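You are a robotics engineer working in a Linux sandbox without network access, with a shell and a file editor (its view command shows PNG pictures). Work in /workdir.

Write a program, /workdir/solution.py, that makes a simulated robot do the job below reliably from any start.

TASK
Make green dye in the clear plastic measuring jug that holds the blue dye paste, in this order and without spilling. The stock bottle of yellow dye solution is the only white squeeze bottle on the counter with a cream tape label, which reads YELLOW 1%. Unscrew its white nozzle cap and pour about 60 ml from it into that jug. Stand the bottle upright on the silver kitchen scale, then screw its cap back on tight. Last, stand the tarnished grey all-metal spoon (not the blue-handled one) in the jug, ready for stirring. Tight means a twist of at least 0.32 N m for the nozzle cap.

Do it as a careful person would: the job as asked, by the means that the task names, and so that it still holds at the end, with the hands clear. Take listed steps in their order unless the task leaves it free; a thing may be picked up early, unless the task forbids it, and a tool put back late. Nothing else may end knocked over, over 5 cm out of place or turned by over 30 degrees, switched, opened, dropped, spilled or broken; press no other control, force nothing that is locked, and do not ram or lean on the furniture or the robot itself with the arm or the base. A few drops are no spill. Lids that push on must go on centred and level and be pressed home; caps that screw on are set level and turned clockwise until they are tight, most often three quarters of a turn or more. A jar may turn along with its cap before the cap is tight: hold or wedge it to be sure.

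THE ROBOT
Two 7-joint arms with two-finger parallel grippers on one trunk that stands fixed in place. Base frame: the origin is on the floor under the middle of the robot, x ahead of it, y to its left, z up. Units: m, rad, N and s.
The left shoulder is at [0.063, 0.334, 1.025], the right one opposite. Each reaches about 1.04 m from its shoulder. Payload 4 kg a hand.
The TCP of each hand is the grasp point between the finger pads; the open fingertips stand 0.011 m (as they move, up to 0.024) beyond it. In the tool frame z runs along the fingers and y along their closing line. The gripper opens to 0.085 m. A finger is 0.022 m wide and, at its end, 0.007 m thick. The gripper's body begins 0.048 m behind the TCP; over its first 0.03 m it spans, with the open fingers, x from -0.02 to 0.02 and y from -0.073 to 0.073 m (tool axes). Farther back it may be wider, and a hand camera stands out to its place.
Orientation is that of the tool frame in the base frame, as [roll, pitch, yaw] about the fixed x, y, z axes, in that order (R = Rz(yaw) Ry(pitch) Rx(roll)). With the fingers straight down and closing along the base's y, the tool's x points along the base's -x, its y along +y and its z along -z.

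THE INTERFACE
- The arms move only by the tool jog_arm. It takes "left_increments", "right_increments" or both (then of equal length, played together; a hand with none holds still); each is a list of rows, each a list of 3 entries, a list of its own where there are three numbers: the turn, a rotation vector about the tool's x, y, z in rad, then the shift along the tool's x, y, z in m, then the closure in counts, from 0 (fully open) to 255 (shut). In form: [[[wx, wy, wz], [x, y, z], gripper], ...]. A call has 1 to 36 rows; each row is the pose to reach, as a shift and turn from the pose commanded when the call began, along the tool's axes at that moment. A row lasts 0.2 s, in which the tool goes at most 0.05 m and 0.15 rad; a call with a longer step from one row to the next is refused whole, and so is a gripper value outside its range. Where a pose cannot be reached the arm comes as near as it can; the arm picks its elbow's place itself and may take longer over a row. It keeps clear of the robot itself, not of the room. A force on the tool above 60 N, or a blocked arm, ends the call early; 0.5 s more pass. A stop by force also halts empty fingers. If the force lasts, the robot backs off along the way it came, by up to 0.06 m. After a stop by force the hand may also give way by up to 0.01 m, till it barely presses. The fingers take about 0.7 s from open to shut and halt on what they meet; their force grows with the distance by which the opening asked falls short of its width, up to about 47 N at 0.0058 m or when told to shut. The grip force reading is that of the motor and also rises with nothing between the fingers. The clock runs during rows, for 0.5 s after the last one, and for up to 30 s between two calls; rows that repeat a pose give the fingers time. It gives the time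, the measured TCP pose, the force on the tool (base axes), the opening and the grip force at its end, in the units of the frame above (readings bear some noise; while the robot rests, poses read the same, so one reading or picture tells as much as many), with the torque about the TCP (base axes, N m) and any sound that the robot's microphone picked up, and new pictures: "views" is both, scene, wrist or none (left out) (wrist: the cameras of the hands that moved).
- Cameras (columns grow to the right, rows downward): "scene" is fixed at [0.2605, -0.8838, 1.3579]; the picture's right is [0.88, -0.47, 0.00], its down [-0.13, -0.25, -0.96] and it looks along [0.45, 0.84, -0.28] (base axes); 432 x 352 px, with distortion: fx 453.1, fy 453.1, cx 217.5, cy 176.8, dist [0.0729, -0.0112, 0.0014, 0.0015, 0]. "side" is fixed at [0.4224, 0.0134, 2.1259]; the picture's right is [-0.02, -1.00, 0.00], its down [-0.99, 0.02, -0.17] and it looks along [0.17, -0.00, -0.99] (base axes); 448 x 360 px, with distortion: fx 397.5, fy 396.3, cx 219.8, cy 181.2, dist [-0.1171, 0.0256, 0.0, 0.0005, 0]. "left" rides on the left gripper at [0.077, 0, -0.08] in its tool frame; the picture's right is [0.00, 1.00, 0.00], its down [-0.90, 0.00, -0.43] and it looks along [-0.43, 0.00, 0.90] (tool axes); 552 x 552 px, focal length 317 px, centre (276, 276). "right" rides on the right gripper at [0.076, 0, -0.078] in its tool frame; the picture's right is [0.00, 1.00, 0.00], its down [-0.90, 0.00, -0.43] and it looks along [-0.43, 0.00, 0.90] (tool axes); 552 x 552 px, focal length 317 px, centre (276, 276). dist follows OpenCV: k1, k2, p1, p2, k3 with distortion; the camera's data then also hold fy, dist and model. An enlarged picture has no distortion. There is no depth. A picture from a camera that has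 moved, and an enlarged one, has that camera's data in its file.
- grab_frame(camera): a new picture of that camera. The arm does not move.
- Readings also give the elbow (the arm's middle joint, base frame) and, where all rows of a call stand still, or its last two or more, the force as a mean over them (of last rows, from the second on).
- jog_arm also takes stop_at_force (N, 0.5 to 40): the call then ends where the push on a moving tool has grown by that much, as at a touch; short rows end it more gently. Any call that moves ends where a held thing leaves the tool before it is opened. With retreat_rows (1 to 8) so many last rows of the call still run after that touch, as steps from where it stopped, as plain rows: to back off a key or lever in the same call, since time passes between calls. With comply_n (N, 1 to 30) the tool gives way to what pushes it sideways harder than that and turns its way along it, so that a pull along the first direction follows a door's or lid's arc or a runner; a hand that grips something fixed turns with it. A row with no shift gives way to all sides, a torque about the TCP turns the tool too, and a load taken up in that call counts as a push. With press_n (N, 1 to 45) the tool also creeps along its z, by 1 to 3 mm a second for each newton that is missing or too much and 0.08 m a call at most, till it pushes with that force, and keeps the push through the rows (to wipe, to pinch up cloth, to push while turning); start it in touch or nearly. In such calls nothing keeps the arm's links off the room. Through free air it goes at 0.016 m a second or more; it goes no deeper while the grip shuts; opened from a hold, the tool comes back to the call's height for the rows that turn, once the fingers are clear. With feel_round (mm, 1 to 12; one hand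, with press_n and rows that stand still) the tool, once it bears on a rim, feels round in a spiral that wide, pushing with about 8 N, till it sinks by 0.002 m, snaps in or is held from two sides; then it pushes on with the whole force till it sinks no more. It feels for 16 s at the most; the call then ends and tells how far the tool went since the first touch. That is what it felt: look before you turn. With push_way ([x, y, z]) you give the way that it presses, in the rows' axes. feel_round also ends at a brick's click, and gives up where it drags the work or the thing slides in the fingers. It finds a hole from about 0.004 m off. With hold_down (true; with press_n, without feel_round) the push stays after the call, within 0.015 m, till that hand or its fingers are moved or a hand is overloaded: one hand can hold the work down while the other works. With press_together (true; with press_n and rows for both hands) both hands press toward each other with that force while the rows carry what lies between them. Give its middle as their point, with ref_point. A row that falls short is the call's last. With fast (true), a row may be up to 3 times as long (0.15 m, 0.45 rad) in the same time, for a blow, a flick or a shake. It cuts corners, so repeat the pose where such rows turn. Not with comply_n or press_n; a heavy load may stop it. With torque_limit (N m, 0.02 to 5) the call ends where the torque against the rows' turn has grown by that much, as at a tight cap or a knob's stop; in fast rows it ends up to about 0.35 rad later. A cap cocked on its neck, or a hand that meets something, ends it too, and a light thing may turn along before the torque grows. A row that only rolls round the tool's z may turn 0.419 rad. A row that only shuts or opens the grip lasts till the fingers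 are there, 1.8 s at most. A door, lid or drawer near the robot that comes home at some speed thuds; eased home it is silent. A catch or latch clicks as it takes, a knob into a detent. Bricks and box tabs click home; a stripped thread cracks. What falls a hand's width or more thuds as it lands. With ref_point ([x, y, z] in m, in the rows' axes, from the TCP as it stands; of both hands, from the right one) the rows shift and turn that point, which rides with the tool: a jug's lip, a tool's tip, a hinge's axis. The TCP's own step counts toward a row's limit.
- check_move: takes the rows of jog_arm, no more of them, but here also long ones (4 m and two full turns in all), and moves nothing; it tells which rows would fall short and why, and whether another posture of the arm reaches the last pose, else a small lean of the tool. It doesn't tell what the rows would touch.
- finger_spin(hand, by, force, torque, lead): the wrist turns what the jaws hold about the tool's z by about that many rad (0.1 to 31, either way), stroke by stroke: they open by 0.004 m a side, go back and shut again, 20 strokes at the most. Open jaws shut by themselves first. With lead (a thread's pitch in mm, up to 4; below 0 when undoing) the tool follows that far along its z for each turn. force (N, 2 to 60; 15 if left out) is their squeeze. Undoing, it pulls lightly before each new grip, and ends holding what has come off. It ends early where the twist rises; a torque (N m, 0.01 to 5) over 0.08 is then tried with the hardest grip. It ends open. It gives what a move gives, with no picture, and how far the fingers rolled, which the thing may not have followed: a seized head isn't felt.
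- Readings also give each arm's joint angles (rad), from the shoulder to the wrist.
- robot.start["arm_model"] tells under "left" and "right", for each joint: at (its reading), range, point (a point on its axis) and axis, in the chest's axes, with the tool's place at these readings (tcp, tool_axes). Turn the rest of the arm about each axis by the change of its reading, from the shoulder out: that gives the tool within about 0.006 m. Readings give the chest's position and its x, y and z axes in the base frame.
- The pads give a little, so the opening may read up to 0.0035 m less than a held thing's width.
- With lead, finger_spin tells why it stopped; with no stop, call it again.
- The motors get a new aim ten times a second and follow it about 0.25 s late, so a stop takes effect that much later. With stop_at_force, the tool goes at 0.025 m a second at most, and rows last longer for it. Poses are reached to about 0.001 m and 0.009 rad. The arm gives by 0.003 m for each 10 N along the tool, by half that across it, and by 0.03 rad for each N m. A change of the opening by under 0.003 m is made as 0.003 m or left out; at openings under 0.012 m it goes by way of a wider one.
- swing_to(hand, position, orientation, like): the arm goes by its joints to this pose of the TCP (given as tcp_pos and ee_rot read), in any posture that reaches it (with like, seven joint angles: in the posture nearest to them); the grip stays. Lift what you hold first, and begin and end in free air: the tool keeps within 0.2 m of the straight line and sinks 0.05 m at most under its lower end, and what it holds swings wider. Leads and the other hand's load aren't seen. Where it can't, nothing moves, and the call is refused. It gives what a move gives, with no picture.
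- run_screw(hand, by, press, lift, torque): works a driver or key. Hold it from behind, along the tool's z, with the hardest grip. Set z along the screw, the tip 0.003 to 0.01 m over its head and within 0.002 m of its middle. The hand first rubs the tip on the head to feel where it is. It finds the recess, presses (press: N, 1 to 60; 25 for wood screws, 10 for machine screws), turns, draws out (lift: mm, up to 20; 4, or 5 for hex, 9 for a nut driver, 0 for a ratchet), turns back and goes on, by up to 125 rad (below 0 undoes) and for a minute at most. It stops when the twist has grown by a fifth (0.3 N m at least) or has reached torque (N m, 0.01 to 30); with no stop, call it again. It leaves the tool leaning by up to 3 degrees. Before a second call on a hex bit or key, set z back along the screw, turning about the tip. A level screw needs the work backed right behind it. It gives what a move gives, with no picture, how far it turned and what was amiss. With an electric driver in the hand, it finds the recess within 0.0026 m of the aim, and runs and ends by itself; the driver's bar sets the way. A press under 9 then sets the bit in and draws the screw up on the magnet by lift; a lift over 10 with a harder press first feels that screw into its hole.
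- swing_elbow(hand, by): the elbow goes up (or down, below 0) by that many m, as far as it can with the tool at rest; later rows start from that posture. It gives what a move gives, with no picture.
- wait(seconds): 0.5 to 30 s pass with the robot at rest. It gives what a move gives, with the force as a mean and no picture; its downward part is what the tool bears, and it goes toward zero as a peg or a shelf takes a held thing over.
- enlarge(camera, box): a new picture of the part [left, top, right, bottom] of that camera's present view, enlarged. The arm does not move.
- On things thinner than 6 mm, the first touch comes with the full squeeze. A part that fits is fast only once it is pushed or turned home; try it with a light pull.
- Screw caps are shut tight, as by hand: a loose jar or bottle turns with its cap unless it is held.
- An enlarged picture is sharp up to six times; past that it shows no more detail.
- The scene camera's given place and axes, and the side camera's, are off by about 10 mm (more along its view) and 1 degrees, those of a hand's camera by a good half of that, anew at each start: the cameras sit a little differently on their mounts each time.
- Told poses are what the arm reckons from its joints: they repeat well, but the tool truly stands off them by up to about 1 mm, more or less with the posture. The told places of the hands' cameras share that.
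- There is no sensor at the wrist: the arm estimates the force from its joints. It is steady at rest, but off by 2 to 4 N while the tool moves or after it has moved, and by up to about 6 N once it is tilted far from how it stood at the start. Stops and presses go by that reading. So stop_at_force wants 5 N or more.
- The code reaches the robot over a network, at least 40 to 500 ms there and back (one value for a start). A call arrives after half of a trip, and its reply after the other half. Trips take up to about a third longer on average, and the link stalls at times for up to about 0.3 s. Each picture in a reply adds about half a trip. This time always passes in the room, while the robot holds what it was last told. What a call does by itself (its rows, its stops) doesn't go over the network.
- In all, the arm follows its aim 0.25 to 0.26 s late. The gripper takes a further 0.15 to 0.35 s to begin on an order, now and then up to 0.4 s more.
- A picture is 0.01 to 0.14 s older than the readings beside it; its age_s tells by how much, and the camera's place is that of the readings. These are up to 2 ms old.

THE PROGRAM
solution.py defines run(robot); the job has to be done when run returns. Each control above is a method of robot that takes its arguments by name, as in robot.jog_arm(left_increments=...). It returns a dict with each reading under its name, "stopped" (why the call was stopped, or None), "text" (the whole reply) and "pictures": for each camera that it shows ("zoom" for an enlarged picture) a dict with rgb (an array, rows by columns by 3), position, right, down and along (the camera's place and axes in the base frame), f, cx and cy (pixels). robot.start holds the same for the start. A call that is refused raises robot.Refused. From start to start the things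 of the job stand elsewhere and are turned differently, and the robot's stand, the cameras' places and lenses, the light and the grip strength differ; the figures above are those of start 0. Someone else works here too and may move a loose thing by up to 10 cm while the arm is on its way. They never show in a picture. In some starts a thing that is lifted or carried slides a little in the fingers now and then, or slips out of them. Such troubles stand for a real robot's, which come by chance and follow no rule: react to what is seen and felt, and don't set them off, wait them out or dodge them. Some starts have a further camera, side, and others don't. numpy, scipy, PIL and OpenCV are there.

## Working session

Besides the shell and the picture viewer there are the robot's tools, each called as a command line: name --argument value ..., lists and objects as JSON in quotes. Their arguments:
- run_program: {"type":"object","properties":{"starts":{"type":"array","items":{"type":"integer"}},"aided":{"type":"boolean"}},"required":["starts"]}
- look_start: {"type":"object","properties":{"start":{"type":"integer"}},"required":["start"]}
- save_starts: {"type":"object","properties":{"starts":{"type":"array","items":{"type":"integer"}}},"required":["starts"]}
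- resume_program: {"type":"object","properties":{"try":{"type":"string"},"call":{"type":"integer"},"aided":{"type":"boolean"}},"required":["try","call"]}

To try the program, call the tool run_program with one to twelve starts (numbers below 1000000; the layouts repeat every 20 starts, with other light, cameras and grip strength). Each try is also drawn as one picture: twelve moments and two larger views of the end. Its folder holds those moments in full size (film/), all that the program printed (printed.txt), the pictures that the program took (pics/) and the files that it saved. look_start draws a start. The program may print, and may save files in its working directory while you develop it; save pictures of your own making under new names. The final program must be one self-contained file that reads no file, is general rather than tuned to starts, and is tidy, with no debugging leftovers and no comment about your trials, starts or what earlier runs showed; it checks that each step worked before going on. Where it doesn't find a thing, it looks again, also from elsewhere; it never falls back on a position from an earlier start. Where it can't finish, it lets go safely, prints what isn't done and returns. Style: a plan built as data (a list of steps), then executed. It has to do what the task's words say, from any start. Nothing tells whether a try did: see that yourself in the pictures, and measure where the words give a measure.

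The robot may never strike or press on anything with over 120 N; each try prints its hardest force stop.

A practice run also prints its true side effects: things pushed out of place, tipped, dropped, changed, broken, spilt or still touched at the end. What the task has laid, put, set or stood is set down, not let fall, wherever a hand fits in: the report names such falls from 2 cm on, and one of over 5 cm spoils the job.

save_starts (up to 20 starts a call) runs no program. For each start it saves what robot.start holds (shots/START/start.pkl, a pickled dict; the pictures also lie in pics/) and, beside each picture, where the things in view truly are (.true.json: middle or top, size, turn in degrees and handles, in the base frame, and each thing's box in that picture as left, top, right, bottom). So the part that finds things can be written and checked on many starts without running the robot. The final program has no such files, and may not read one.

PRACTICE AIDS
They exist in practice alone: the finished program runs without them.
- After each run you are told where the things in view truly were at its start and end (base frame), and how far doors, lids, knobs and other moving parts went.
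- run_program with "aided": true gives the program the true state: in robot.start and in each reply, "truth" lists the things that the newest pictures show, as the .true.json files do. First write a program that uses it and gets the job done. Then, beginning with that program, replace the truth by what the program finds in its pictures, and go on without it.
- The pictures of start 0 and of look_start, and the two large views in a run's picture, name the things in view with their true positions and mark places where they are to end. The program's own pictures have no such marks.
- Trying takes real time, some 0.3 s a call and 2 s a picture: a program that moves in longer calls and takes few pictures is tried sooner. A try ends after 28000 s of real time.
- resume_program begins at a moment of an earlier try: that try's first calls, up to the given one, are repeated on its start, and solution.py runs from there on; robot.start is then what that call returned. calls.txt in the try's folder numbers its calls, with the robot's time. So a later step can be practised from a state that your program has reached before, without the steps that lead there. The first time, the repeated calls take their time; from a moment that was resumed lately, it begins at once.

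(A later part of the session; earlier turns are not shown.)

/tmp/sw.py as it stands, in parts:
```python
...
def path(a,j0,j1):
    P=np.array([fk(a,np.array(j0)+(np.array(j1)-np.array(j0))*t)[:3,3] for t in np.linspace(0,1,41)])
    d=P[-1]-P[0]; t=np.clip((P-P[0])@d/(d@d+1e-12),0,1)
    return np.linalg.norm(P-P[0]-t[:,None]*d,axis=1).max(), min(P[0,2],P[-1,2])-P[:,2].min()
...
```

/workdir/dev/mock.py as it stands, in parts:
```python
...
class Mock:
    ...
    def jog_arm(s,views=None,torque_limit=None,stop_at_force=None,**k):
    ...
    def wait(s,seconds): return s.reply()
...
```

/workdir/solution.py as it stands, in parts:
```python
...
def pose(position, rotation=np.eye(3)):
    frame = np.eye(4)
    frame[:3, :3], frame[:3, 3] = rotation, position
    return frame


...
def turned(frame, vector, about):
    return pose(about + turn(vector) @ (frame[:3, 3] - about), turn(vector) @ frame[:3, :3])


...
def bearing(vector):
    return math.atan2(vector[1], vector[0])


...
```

View /tmp/ends24.png

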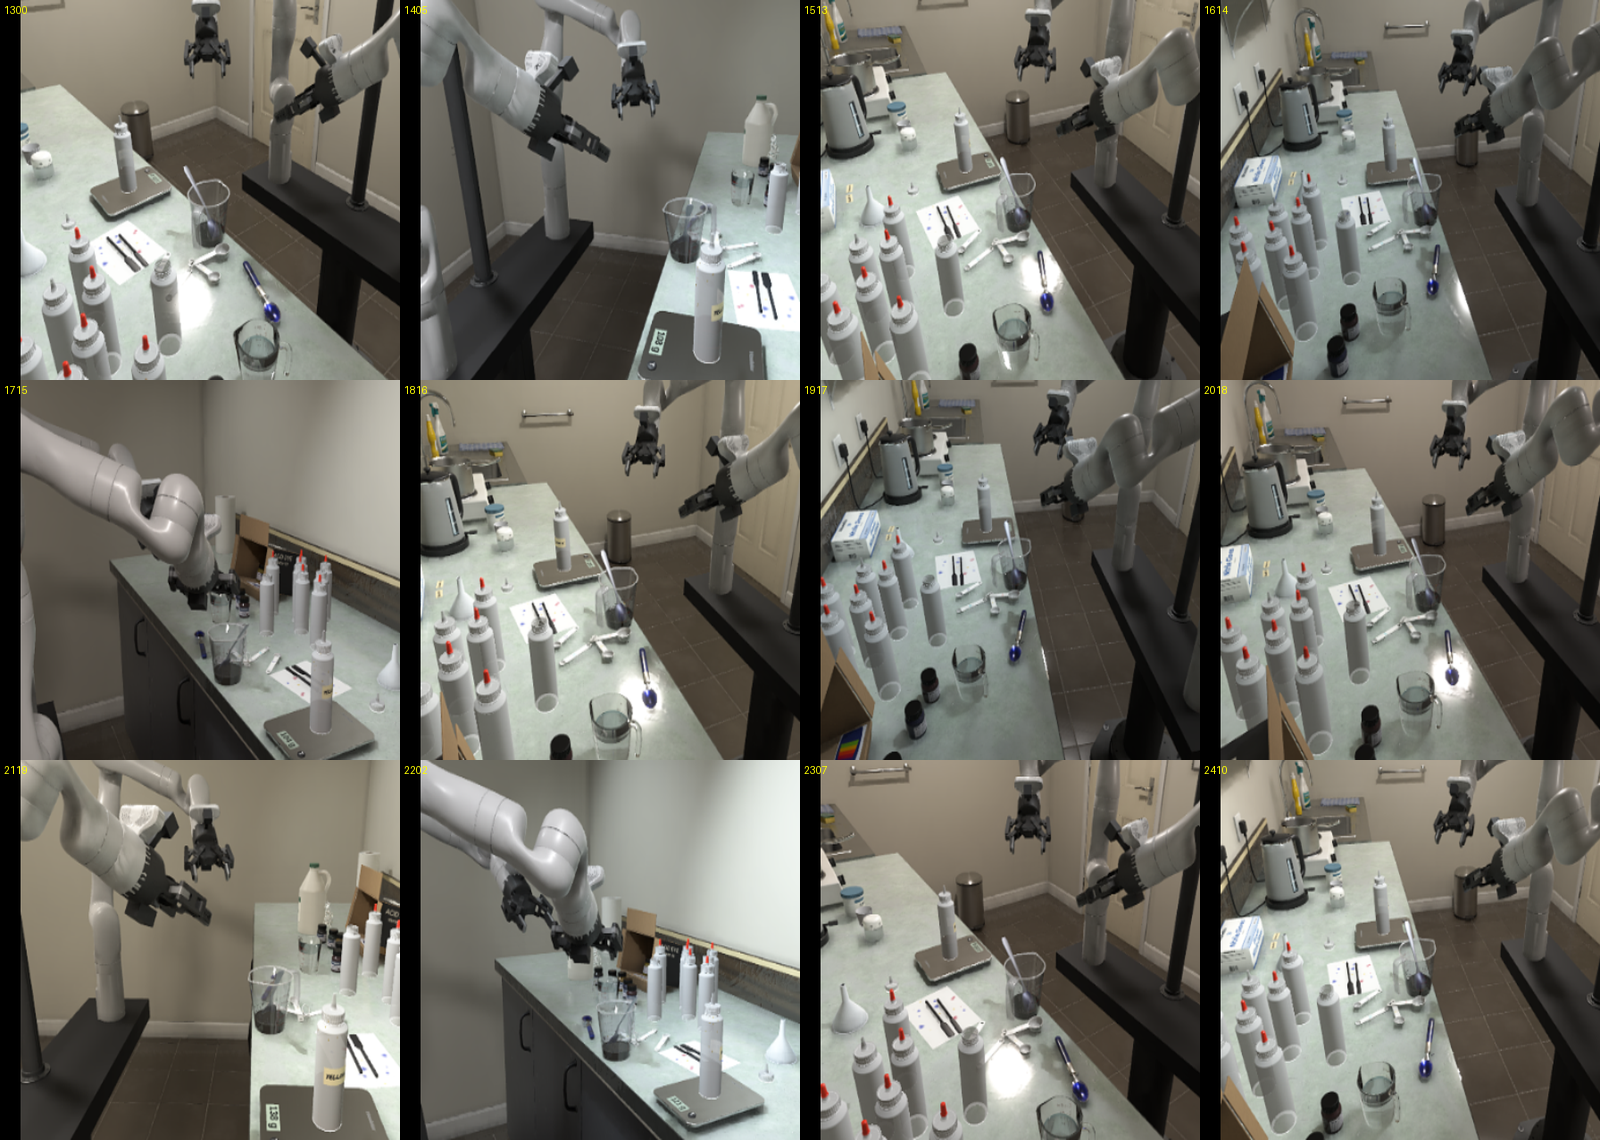

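```bash
cd /workdir; for t in 2119 1816 1513; do echo $t; sed -n 119,128p runs/024_start$t/calls.txt | tr '\n' ';'; echo; done
cat > dev/torque_test.py <<'EOF'
import sys; sys.path.insert(0,'/workdir/dev')
import numpy as np, final as S
from scipy.spatial.transform import Rotation
def run(robot):
    P=lambda r,h:S.pose(r[h+'_tcp_pos'],Rotation.from_euler('xyz',r[h+'_ee_rot']).as_matrix())
    def yaws(r):
        t={x['name']:x for x in (r.get('truth') or [])} if isinstance(r.get('truth'),list) else {x['name']:x for x in r['truth']['things']}
        return [t.get(n,{}).get('yaw') for n in ('nozzle cap','dye stock bottle')]
    robot.grab_frame(camera='left')
    still=lambda g:robot.jog_arm(right_increments=[[[0,0,0],[0,0,0],g]]*1,views='none')
    r=robot.wait(seconds=0.6); print('left as',r['right_grip_width'],r['left_grip_width'],r['right_ft_torque'][2],r['left_ft_torque'][2],yaws(r))
    still(90); r=robot.wait(seconds=0.6); print('open',r['right_ft_torque'][2],r['left_ft_torque'][2],yaws(r))
    still(255); r=robot.wait(seconds=0.6)
    aimed=P(r,'right'); seat=aimed[:3,3]+S.CAP_IN_HAND*aimed[:3,2]
    r0,l0,az0,ra0=r['right_ft_torque'][2],r['left_ft_torque'][2],S.bearing(P(r,'left')[:3,2]),S.bearing(aimed[:3,2])
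    for k in range(1,25):
        goal=S.turned(aimed,S.UP*np.radians(1 if k<15 else 3),seat); st=np.linalg.inv(aimed)@goal; aimed=goal
        row=[Rotation.from_matrix(st[:3,:3]).as_rotvec().tolist(),st[:3,3].tolist(),255]
        r=robot.jog_arm(right_increments=[row]*3,views='none')
        print(k,'right Mz %.2f left Mz %.2f'%(r['right_ft_torque'][2]-r0,r['left_ft_torque'][2]-l0),'right az %.1f left az %.2f'%(np.degrees(S.bearing(P(r,'right')[:3,2])-ra0),np.degrees(S.bearing(P(r,'left')[:3,2])-az0)),yaws(r))
EOF
cat dev/lg.py | head -30; printf "import sys; sys.path.insert(0,'/workdir/dev')\nfrom torque_test import run\n" > solution.py
```

```text
2119
119 268.0 s jog_arm;120 268.8 s jog_arm;121 270.7 s jog_arm;122 278.0 s jog_arm;123 279.2 s jog_arm;124 279.3 s grab_frame;125 280.6 s jog_arm;126 282.6 s jog_arm;127 289.2 s swing_to;128 290.4 s jog_arm;
1816
119 301.2 s jog_arm;120 302.2 s jog_arm;121 304.4 s jog_arm;122 310.5 s jog_arm;123 312.6 s jog_arm;124 312.9 s grab_frame;125 314.4 s jog_arm;126 316.7 s jog_arm;127 322.9 s swing_to;128 324.5 s jog_arm;
1513
119 287.6 s jog_arm;120 288.5 s jog_arm;121 290.5 s jog_arm;122 297.4 s jog_arm;123 298.6 s jog_arm;124 298.8 s grab_frame;125 300.4 s jog_arm;126 302.5 s jog_arm;127 309.8 s swing_to;128 311.3 s jog_arm;
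import pickle,sys,numpy as np,cv2,glob
np.set_printoptions(precision=4,suppress=True,linewidth=190)
def load(tag):
    d=f'/workdir/runs/{tag}/log.pkl'
    return pickle.load(open(d,'rb'))
def pic(p):
    q=dict(p); q['rgb']=cv2.imdecode(p['png'],1); return q
def truth(r,name):
    for t in r.get('truth') or []:
        if name in t.get('name',''): return t

def shots_of(tag, sol):
    """all shots by call number, calibrated mounts; cached"""
    import os
    D=load(tag); L=D['log']; cache=f'/tmp/mounts_{tag}.pkl'
    grabs=[(i+1,k['camera'],pic(r['pictures'][k['camera']])) for i,(n,k,r) in enumerate(L) if n=='grab_frame']
    if os.path.exists(cache): mounts=pickle.load(open(cache,'rb'))
    else:
        n=int([l for l in D['lines'] if 'views' in l][0].split()[2])
        mounts,_=sol.calibrate([sol.Shot(p,h,np.eye(4)) for c,h,p in grabs[:n]]); pickle.dump(mounts,open(cache,'wb'))
    return L,mounts,{c:(h,p) for c,h,p in grabs}
def tool(L,call,hand,sol):
    for n,k,r in L[:call][::-1]:
        if f'{hand}_tcp_pos' in r: return sol.pose(r[f'{hand}_tcp_pos'],sol.Rotation.from_euler('xyz',r[f'{hand}_ee_rot']).as_matrix())
def overlay(shot,items,box=None,zoom=3,gain=None):
    box=box or (0,0,552,552)
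    im=shot.rgb[box[1]:box[3],box[0]:box[2],::-1]
    if gain: im=(im-gain[0])*255/(gain[1]-gain[0])
    im=cv2.resize(np.uint8(np.clip(im,0,255)),None,fx=zoom,fy=zoom,interpolation=cv2.INTER_CUBIC)
    for (outline,frame),col in zip(items,[(0,0,255),(0,200,0),(255,0,0)]):
```

resume_program --try "024_start2119" --call 123 --aided true

```text
start 2119: the program ran to its end; ended at 315 s after 30 calls; force stops 0; side effects: stock yellow is still touched; stock yellow/cap is still touched; picture: runs/025_start2119/film.png
truly, at the start (base frame, m): dye stock bottle middle [0.745, -0.202, 0.981], turned 91.0 degrees; plastic measuring jug middle [0.665, -0.061, 0.956], turned -149.0 degrees; kitchen scale pan top [0.748, -0.4, 0.918], turned -90.0 degrees; tarnished spoon middle [0.66, 0.328, 0.904], turned -90.0 degrees; mixing jug top [0.65, -0.07, 0.904], turned -149.0 degrees; blue-handled spoon middle [0.662, 0.155, 0.906], turned 73.0 degrees; ringed tablespoon measure middle [0.698, -0.006, 0.905], turned 166.0 degrees
truly, at the end (base frame, m): dye stock bottle middle [0.741, -0.402, 0.999], turned 34.0 degrees; plastic measuring jug middle [0.665, -0.061, 0.956], turned -149.0 degrees; kitchen scale pan top [0.748, -0.4, 0.918], turned -90.0 degrees; tarnished spoon middle [0.66, 0.328, 0.904], turned -90.0 degrees; mixing jug top [0.65, -0.07, 0.904], turned -149.0 degrees; nozzle cap middle [0.74, -0.401, 1.087], turned 144.0 degrees; kitchen scale middle [0.73, -0.4, 0.909], turned -90.0 degrees; kitchen scale tare button middle [0.644, -0.455, 0.919], slid to -0.0 (shut 0.0, open 0.002); nozzle cap middle [0.94, -0.375, 0.917], turned -90.0 degrees; narrow powder spatula middle [0.841, -0.17, 0.904], turned -87.0 degrees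; paper towel middle [0.857, -0.19, 0.9], its own corners [[0.769, -0.106, 0.9], [0.796, -0.295, 0.9], [0.945, -0.273, 0.9], [0.918, -0.085, 0.9]], 100% lying open; wide powder spatula middle [0.868, -0.176, 0.904], turned -85.0 degrees; dial middle [0.915, -0.69, 0.948], turned to 0.0 degrees (shut 0.0, open 355.0); kitchen timer middle [0.915, -0.69, 0.917], turned -80.0 degrees; funnel middle [1.07, -0.3, 0.944], turned -90.0 degrees; half-teaspoon measure middle [0.811, -0.063, 0.902], turned 40.0 degrees
truly, parts that move: kitchen scale tare button slides from 0 (shut) to 2 (open) mm: -0 at the start, -0 to -0 on the way, -0 at the end; dial turns from 0 (shut) to 355 (open) degrees: 0 at the start, 0 to 0 on the way, 0 at the end; spoon ring turns from -40 (shut) to 40 (open) degrees: -0 at the start, -0 to -0 on the way, -0 at the end; eighth-teaspoon measure turns from -70 (shut) to 70 (open) degrees: -0 at the start, -0 to -0 on the way, -0 at the end
left as 0.0372 0.0491 0.13 -0.12 [-90.0, 34.0]
open 0.1 0.03 [-90.0, 34.0]
1 right Mz -0.23 left Mz 0.40 right az 0.6 left az 0.23 [-90.0, 35.0]
2 right Mz -0.66 left Mz 0.75 right az 1.4 left az 0.80 [-90.0, 35.0]
3 right Mz -0.79 left Mz 0.65 right az 2.3 left az 0.92 [-90.0, 35.0]
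4 right Mz -0.71 left Mz 0.66 right az 3.3 left az 0.92 [-90.0, 35.0]
5 right Mz -0.63 left Mz 0.61 right az 4.3 left az 0.92 [-90.0, 35.0]
6 right Mz -0.62 left Mz 0.67 right az 5.3 left az 0.92 [-90.0, 35.0]
7 right Mz -0.70 left Mz 0.74 right az 6.4 left az 0.92 [-90.0, 35.0]
8 right Mz -0.65 left Mz 0.72 right az 7.3 left az 0.86 [-90.0, 35.0]
9 right Mz -0.59 left Mz 0.69 right az 8.4 left az 0.92 [-90.0, 35.0]
10 right Mz -0.52 left Mz 0.71 right az 9.4 left az 0.80 [-90.0, 35.0]
11 right Mz -0.52 left Mz 0.69 right az 10.3 left az 0.80 [-90.0, 35.0]
12 right Mz -0.49 left Mz 0.67 right az 10.9 left az 0.69 [-90.0, 35.0]
13 right Mz -0.44 left Mz 0.66 right az 12.3 left az 0.69 [-90.0, 35.0]
14 right Mz -0.48 left Mz 0.63 right az 13.1 left az 0.57 [-90.0, 35.0]
15 right Mz -0.30 left Mz 0.62 right az 16.6 left az 0.52 [-90.0, 35.0]
16 right Mz -0.34 left Mz 0.55 right az 19.6 left az 0.40 [-90.0, 35.0]
17 right Mz -0.34 left Mz 0.48 right az 22.6 left az 0.29 [-90.0, 35.0]
18 right Mz -0.23 left Mz 0.32 right az 25.7 left az 0.11 [-90.0, 35.0]
19 right Mz -0.14 left Mz 0.01 right az 28.7 left az 0.00 [-90.0, 34.0]
20 right Mz -0.20 left Mz 0.22 right az 31.9 left az 0.00 [-90.0, 34.0]
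21 right Mz -0.15 left Mz 0.31 right az 34.6 left az 0.06 [-90.0, 34.0]
22 right Mz -0.02 left Mz 0.19 right az 38.0 left az -0.06 [-90.0, 34.0]
23 right Mz -0.14 left Mz 0.19 right az 40.9 left az 0.00 [-90.0, 34.0]
24 right Mz -0.10 left Mz 0.19 right az 43.6 left az 0.07 [-90.0, 34.0]
```

resume_program --try "024_start1300" --call 129 --aided true

```text
start 1300: the program ran to its end; ended at 349 s after 30 calls; force stops 0; side effects: stock yellow is still touched; stock yellow/cap is still touched; picture: runs/026_start1300/film.png
truly, at the start (base frame, m): dye stock bottle middle [0.744, -0.221, 0.981], turned -11.0 degrees; plastic measuring jug middle [0.665, -0.011, 0.956], turned -149.0 degrees; kitchen scale pan top [0.748, -0.35, 0.918], turned -90.0 degrees; tarnished spoon middle [0.665, 0.417, 0.904], turned -87.0 degrees; mixing jug top [0.65, -0.02, 0.904], turned -149.0 degrees; blue-handled spoon middle [0.662, 0.205, 0.906], turned 73.0 degrees
truly, at the end (base frame, m): dye stock bottle middle [0.734, -0.352, 0.999], turned -46.0 degrees; plastic measuring jug middle [0.665, -0.011, 0.956], turned -149.0 degrees; kitchen scale pan top [0.748, -0.35, 0.918], turned -90.0 degrees; tarnished spoon middle [0.665, 0.417, 0.904], turned -87.0 degrees; mixing jug top [0.65, -0.02, 0.904], turned -149.0 degrees; nozzle cap middle [0.731, -0.351, 1.087], turned 42.0 degrees; kitchen scale middle [0.73, -0.35, 0.909], turned -90.0 degrees; kitchen scale tare button middle [0.644, -0.405, 0.919], slid to -0.0 (shut 0.0, open 0.002); nozzle cap middle [0.94, -0.325, 0.917], turned -90.0 degrees; narrow powder spatula middle [0.841, -0.12, 0.904], turned -87.0 degrees; paper towel middle [0.857, -0.14, 0.9], its own corners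 [[0.769, -0.056, 0.9], [0.796, -0.244, 0.9], [0.945, -0.223, 0.9], [0.918, -0.035, 0.9]], 100% lying open; wide powder spatula middle [0.868, -0.126, 0.904], turned -85.0 degrees; dial middle [0.915, -0.64, 0.948], turned to 0.0 degrees (shut 0.0, open 355.0); kitchen timer middle [0.915, -0.64, 0.917], turned -80.0 degrees; funnel middle [1.07, -0.25, 0.944], turned -90.0 degrees; half-teaspoon measure middle [0.811, -0.013, 0.902], turned 40.0 degrees
truly, parts that move: kitchen scale tare button slides from 0 (shut) to 2 (open) mm: -0 at the start, -0 to -0 on the way, -0 at the end; dial turns from 0 (shut) to 355 (open) degrees: 0 at the start, 0 to 0 on the way, 0 at the end; spoon ring turns from -40 (shut) to 40 (open) degrees: -0 at the start, -0 to -0 on the way, -0 at the end; eighth-teaspoon measure turns from -70 (shut) to 70 (open) degrees: -0 at the start, -0 to -0 on the way, -0 at the end
left as 0.0381 0.0503 0.13 -0.32 [-90.0, -46.0]
open -0.18 -0.27 [-90.0, -46.0]
1 right Mz -0.10 left Mz 0.25 right az 0.6 left az 0.40 [-90.0, -45.0]
2 right Mz -0.51 left Mz 0.51 right az 1.4 left az 0.92 [-90.0, -45.0]
3 right Mz -0.68 left Mz 0.62 right az 2.2 left az 1.03 [-90.0, -45.0]
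4 right Mz -0.54 left Mz 0.63 right az 3.5 left az 1.15 [-90.0, -45.0]
5 right Mz -0.57 left Mz 0.66 right az 4.5 left az 1.03 [-90.0, -45.0]
6 right Mz -0.54 left Mz 0.64 right az 5.5 left az 0.97 [-90.0, -45.0]
7 right Mz -0.54 left Mz 0.62 right az 6.5 left az 1.09 [-90.0, -45.0]
8 right Mz -0.66 left Mz 0.64 right az 7.5 left az 1.03 [-90.0, -45.0]
9 right Mz -0.65 left Mz 0.61 right az 8.5 left az 1.03 [-90.0, -45.0]
10 right Mz -0.59 left Mz 0.59 right az 9.3 left az 0.92 [-90.0, -45.0]
11 right Mz -0.60 left Mz 0.44 right az 10.5 left az 0.92 [-90.0, -45.0]
12 right Mz -0.55 left Mz 0.41 right az 11.7 left az 0.74 [-90.0, -45.0]
13 right Mz -0.54 left Mz 0.40 right az 12.6 left az 0.80 [-90.0, -45.0]
14 right Mz -0.45 left Mz 0.25 right az 13.9 left az 0.69 [-90.0, -45.0]
15 right Mz -0.29 left Mz 0.27 right az 16.7 left az 0.63 [-90.0, -45.0]
16 right Mz -0.22 left Mz 0.21 right az 20.0 left az 0.52 [-90.0, -45.0]
17 right Mz -0.27 left Mz 0.07 right az 23.0 left az 0.40 [-90.0, -45.0]
18 right Mz -0.14 left Mz -0.01 right az 26.1 left az 0.29 [-90.0, -45.0]
19 right Mz -0.13 left Mz 0.02 right az 29.2 left az 0.06 [-90.0, -46.0]
20 right Mz -0.01 left Mz -0.01 right az 32.1 left az 0.12 [-90.0, -46.0]
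21 right Mz -0.13 left Mz 0.05 right az 32.9 left az 0.12 [-90.0, -46.0]
22 right Mz -0.03 left Mz 0.17 right az 33.4 left az 0.11 [-90.0, -46.0]
23 right Mz -0.01 left Mz 0.13 right az 34.1 left az -0.00 [-90.0, -46.0]
24 right Mz -0.12 left Mz 0.11 right az 34.6 left az -0.12 [-90.0, -46.0]
```

```bash
cd /workdir; cp dev/final_v24.py solution.py; cmp solution.py dev/final.py && echo restored; sed -n 520,640p solution.py; python -c "
import random; random.seed(5); print([random.randrange(3000,999999) for _ in range(12)])"
```

```text
restored

def fit_at(shots, outline, start, point, spread, blur):
    """Like fit, for a thing that turns about this point of it."""
    frame, part = fit(shots, moved_by(outline, -point), start @ pose(point), spread, blur, 0.003)
    return frame @ pose(-point), part


def bottle_between_fingers(shot, outline, expected, unslid):
    """The bottle as the left camera sees it, also where it has slid down and swung; None if unclear."""
    grip = UP * GRIP_HEIGHT
    starts = [unslid @ turned(pose(-UP * slide), [0, -min(6 * slide, 0.1), 0], grip)
              for slide in (0, 0.005, 0.010, 0.015, 0.020, 0.027, 0.035)]
    fits = [fit_at([shot], outline, start, grip, [0.002, 0.001, 0.002, 0.008, 0.03, 0.03], 3.0)
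            for start in [expected, *starts]]
    seen, part = max(fits, key=lambda pair: pair[1])
    return seen if part > 0.43 else None


def cap_gap(shot, bottle):
    """How far the cap stands above its seat, seen from the side; None if no cap shows."""
    gaps = np.arange(-0.0004, 0.012, 0.0002)
    worth = support([shot], CAP_FROM_SIDE, bottle @ poses([[0, 0, CAP_SEAT + gap, 0, 0, 0] for gap in gaps]), 1.0)
    return float(gaps[np.argmax(worth)]) if worth.max() > 0.3 else None


# ---------------------------------------------------------------- the liquid

INNER_RADIUS, INNER_FLOOR = 0.0245, 0.002
POUR_LAG = radians(2.4)      # the flow dies away at this much less tilt than the shape alone gives
ML_PER_METRE = math.pi * INNER_RADIUS ** 2 * 1e6


def seen_volume(shot, bottle, least, most):
    """The ml in the upright bottle, from the far edge of the liquid's surface; None if unclear.
    The liquid is opaque, so its edge is the lowest one that is lighter above than below."""
    volumes = np.arange(least - 4, most + 4, 0.5)
    angles = bearing(bottle[:3, 3] - shot.pose[:3, 3]) + np.radians(np.arange(-48, 49, 1.5))
    arc = INNER_RADIUS * np.c_[np.cos(angles), np.sin(angles), 0 * angles]
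    seen = shot.colours(place(bottle, (INNER_FLOOR + volumes[:, None] / ML_PER_METRE) * UP)[:, None] + arc)
    light = cv2.GaussianBlur(np.float32(np.log(seen[..., :3].mean(-1) + 8)), (0, 0), sigmaX=1.5, sigmaY=2.0)
    rise = light[8:] - light[:-8]
    rise = np.percentile(np.where(abs(rise) < 0.16, rise, 0), 35, axis=1)       # the label's edges are far harder
    rise -= np.median(rise)
    clear = max(0.015, 0.4 * rise.max())
    tops = [k for k in range(4, len(rise) - 4) if rise[k] >= clear and rise[k] == rise[k - 4:k + 5].max()]
    return float(volumes[tops[0] + 4]) if tops else None


def tilt_that_keeps(volume):
    """The tilt at which the open bottle holds just this many ml."""
    z = np.linspace(INNER_FLOOR, NECK_TOP, 320)
    radius = np.interp(z, [0.139, 0.146], [INNER_RADIUS, NECK_RADIUS - 0.001])
    tilts = np.radians(np.arange(100, 45, -0.25))
    surface = np.clip(((NECK_TOP - z) / np.tan(tilts)[:, None] - radius[-1]) / radius, -1, 1)
    areas = radius ** 2 * (np.arccos(-surface) + surface * np.sqrt(1 - surface ** 2))
    return float(np.interp(volume, areas.sum(1) * (z[1] - z[0]) * 1e6, tilts))


# ---------------------------------------------------------------- the arms

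OPEN, SHUT = 0, 255
WRIST_DOWN = [0, 0.2, 0, 1.6, 0, 0.9, 0]        # postures to start the search for joint angles from
WRIST_UP = [0.8, 0.6, 0, 1.8, -0.5, -0.8, 0.3]
WIDTHS = {"bottle": (0.044, 0.056), "cap": (0.033, 0.042), "spoon": (0.005, 0.022)}


class Arm:
    """One arm: its readings, the pose it was last told, what it holds, and its kinematics."""

    def __init__(self, robot, hand, both):
        self.robot, self.hand, self.both = robot, hand, both
        self.mount, self.grip = np.eye(4), OPEN
        self.load, self.held = None, None       # the name of what it holds, and its frame in the tool's
        self.sight_error = 0.0                  # how much too high the camera sees that thing
        self.read(robot.start)
        self.aimed = self.at
        model = robot.start["arm_model"][hand]
        chest = pose(robot.start["chest position"], np.transpose(robot.start["chest axes"]))
        self.zero, self.limits = np.array(model["at"]), np.transpose(model["range"])
        self.points, self.axes = place(chest, model["point"]), np.array(model["axis"]) @ chest[:3, :3].T
        self.tool = chest @ pose(model["tcp"], Rotation.from_matrix(np.transpose(model["tool_axes"])).as_matrix())
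        self.shoulder = self.points[1]

    def read(self, reply):
        def value(name):
            return np.array(reply[f"{self.hand}_{name}"])
        if f"{self.hand}_tcp_pos" in reply:
            self.at = pose(value("tcp_pos"), Rotation.from_euler("xyz", value("ee_rot")).as_matrix())
            self.width, self.squeeze, self.torque = value("grip_width"), value("finger_force"), value("ft_torque")
            self.joints = value("joint angles")

    def call(self, control, goal=None, **arguments):
        """Calls the robot, takes in both arms' readings, and notices a thing that has slipped."""
        reply = getattr(self.robot, control)(**arguments)
        if goal is not None:
            self.aimed = goal
        for arm in self.both:
            arm.read(reply)
            if reply.get("stopped"):
                arm.aimed = arm.at
        for arm in self.both:
            if arm.load and not arm.grips(*WIDTHS[arm.load]):
                raise arm.slip()
        return reply

    def grips(self, least, most):
        return least < self.width < most and self.squeeze > 15

    def slip(self):
        thing, self.load = self.load, None
        return Slipped(thing)

    def chain(self, joints):
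        """The tool's pose at these joint angles, and a point and the direction of each joint's axis."""
        moved, lines = np.eye(4), []
        for point, axis, change in zip(self.points, self.axes, joints - self.zero):
            lines.append((place(moved, point), moved[:3, :3] @ axis))
            spin = cv2.Rodrigues(axis * change)[0]
            moved = moved @ pose(point - spin @ point, spin)
        return moved @ self.tool, *np.transpose(lines, (1, 0, 2))

[656159, 270853, 780820, 378951, 836820, 726985, 991230, 885388, 778839, 686704, 970127, 558787]
```

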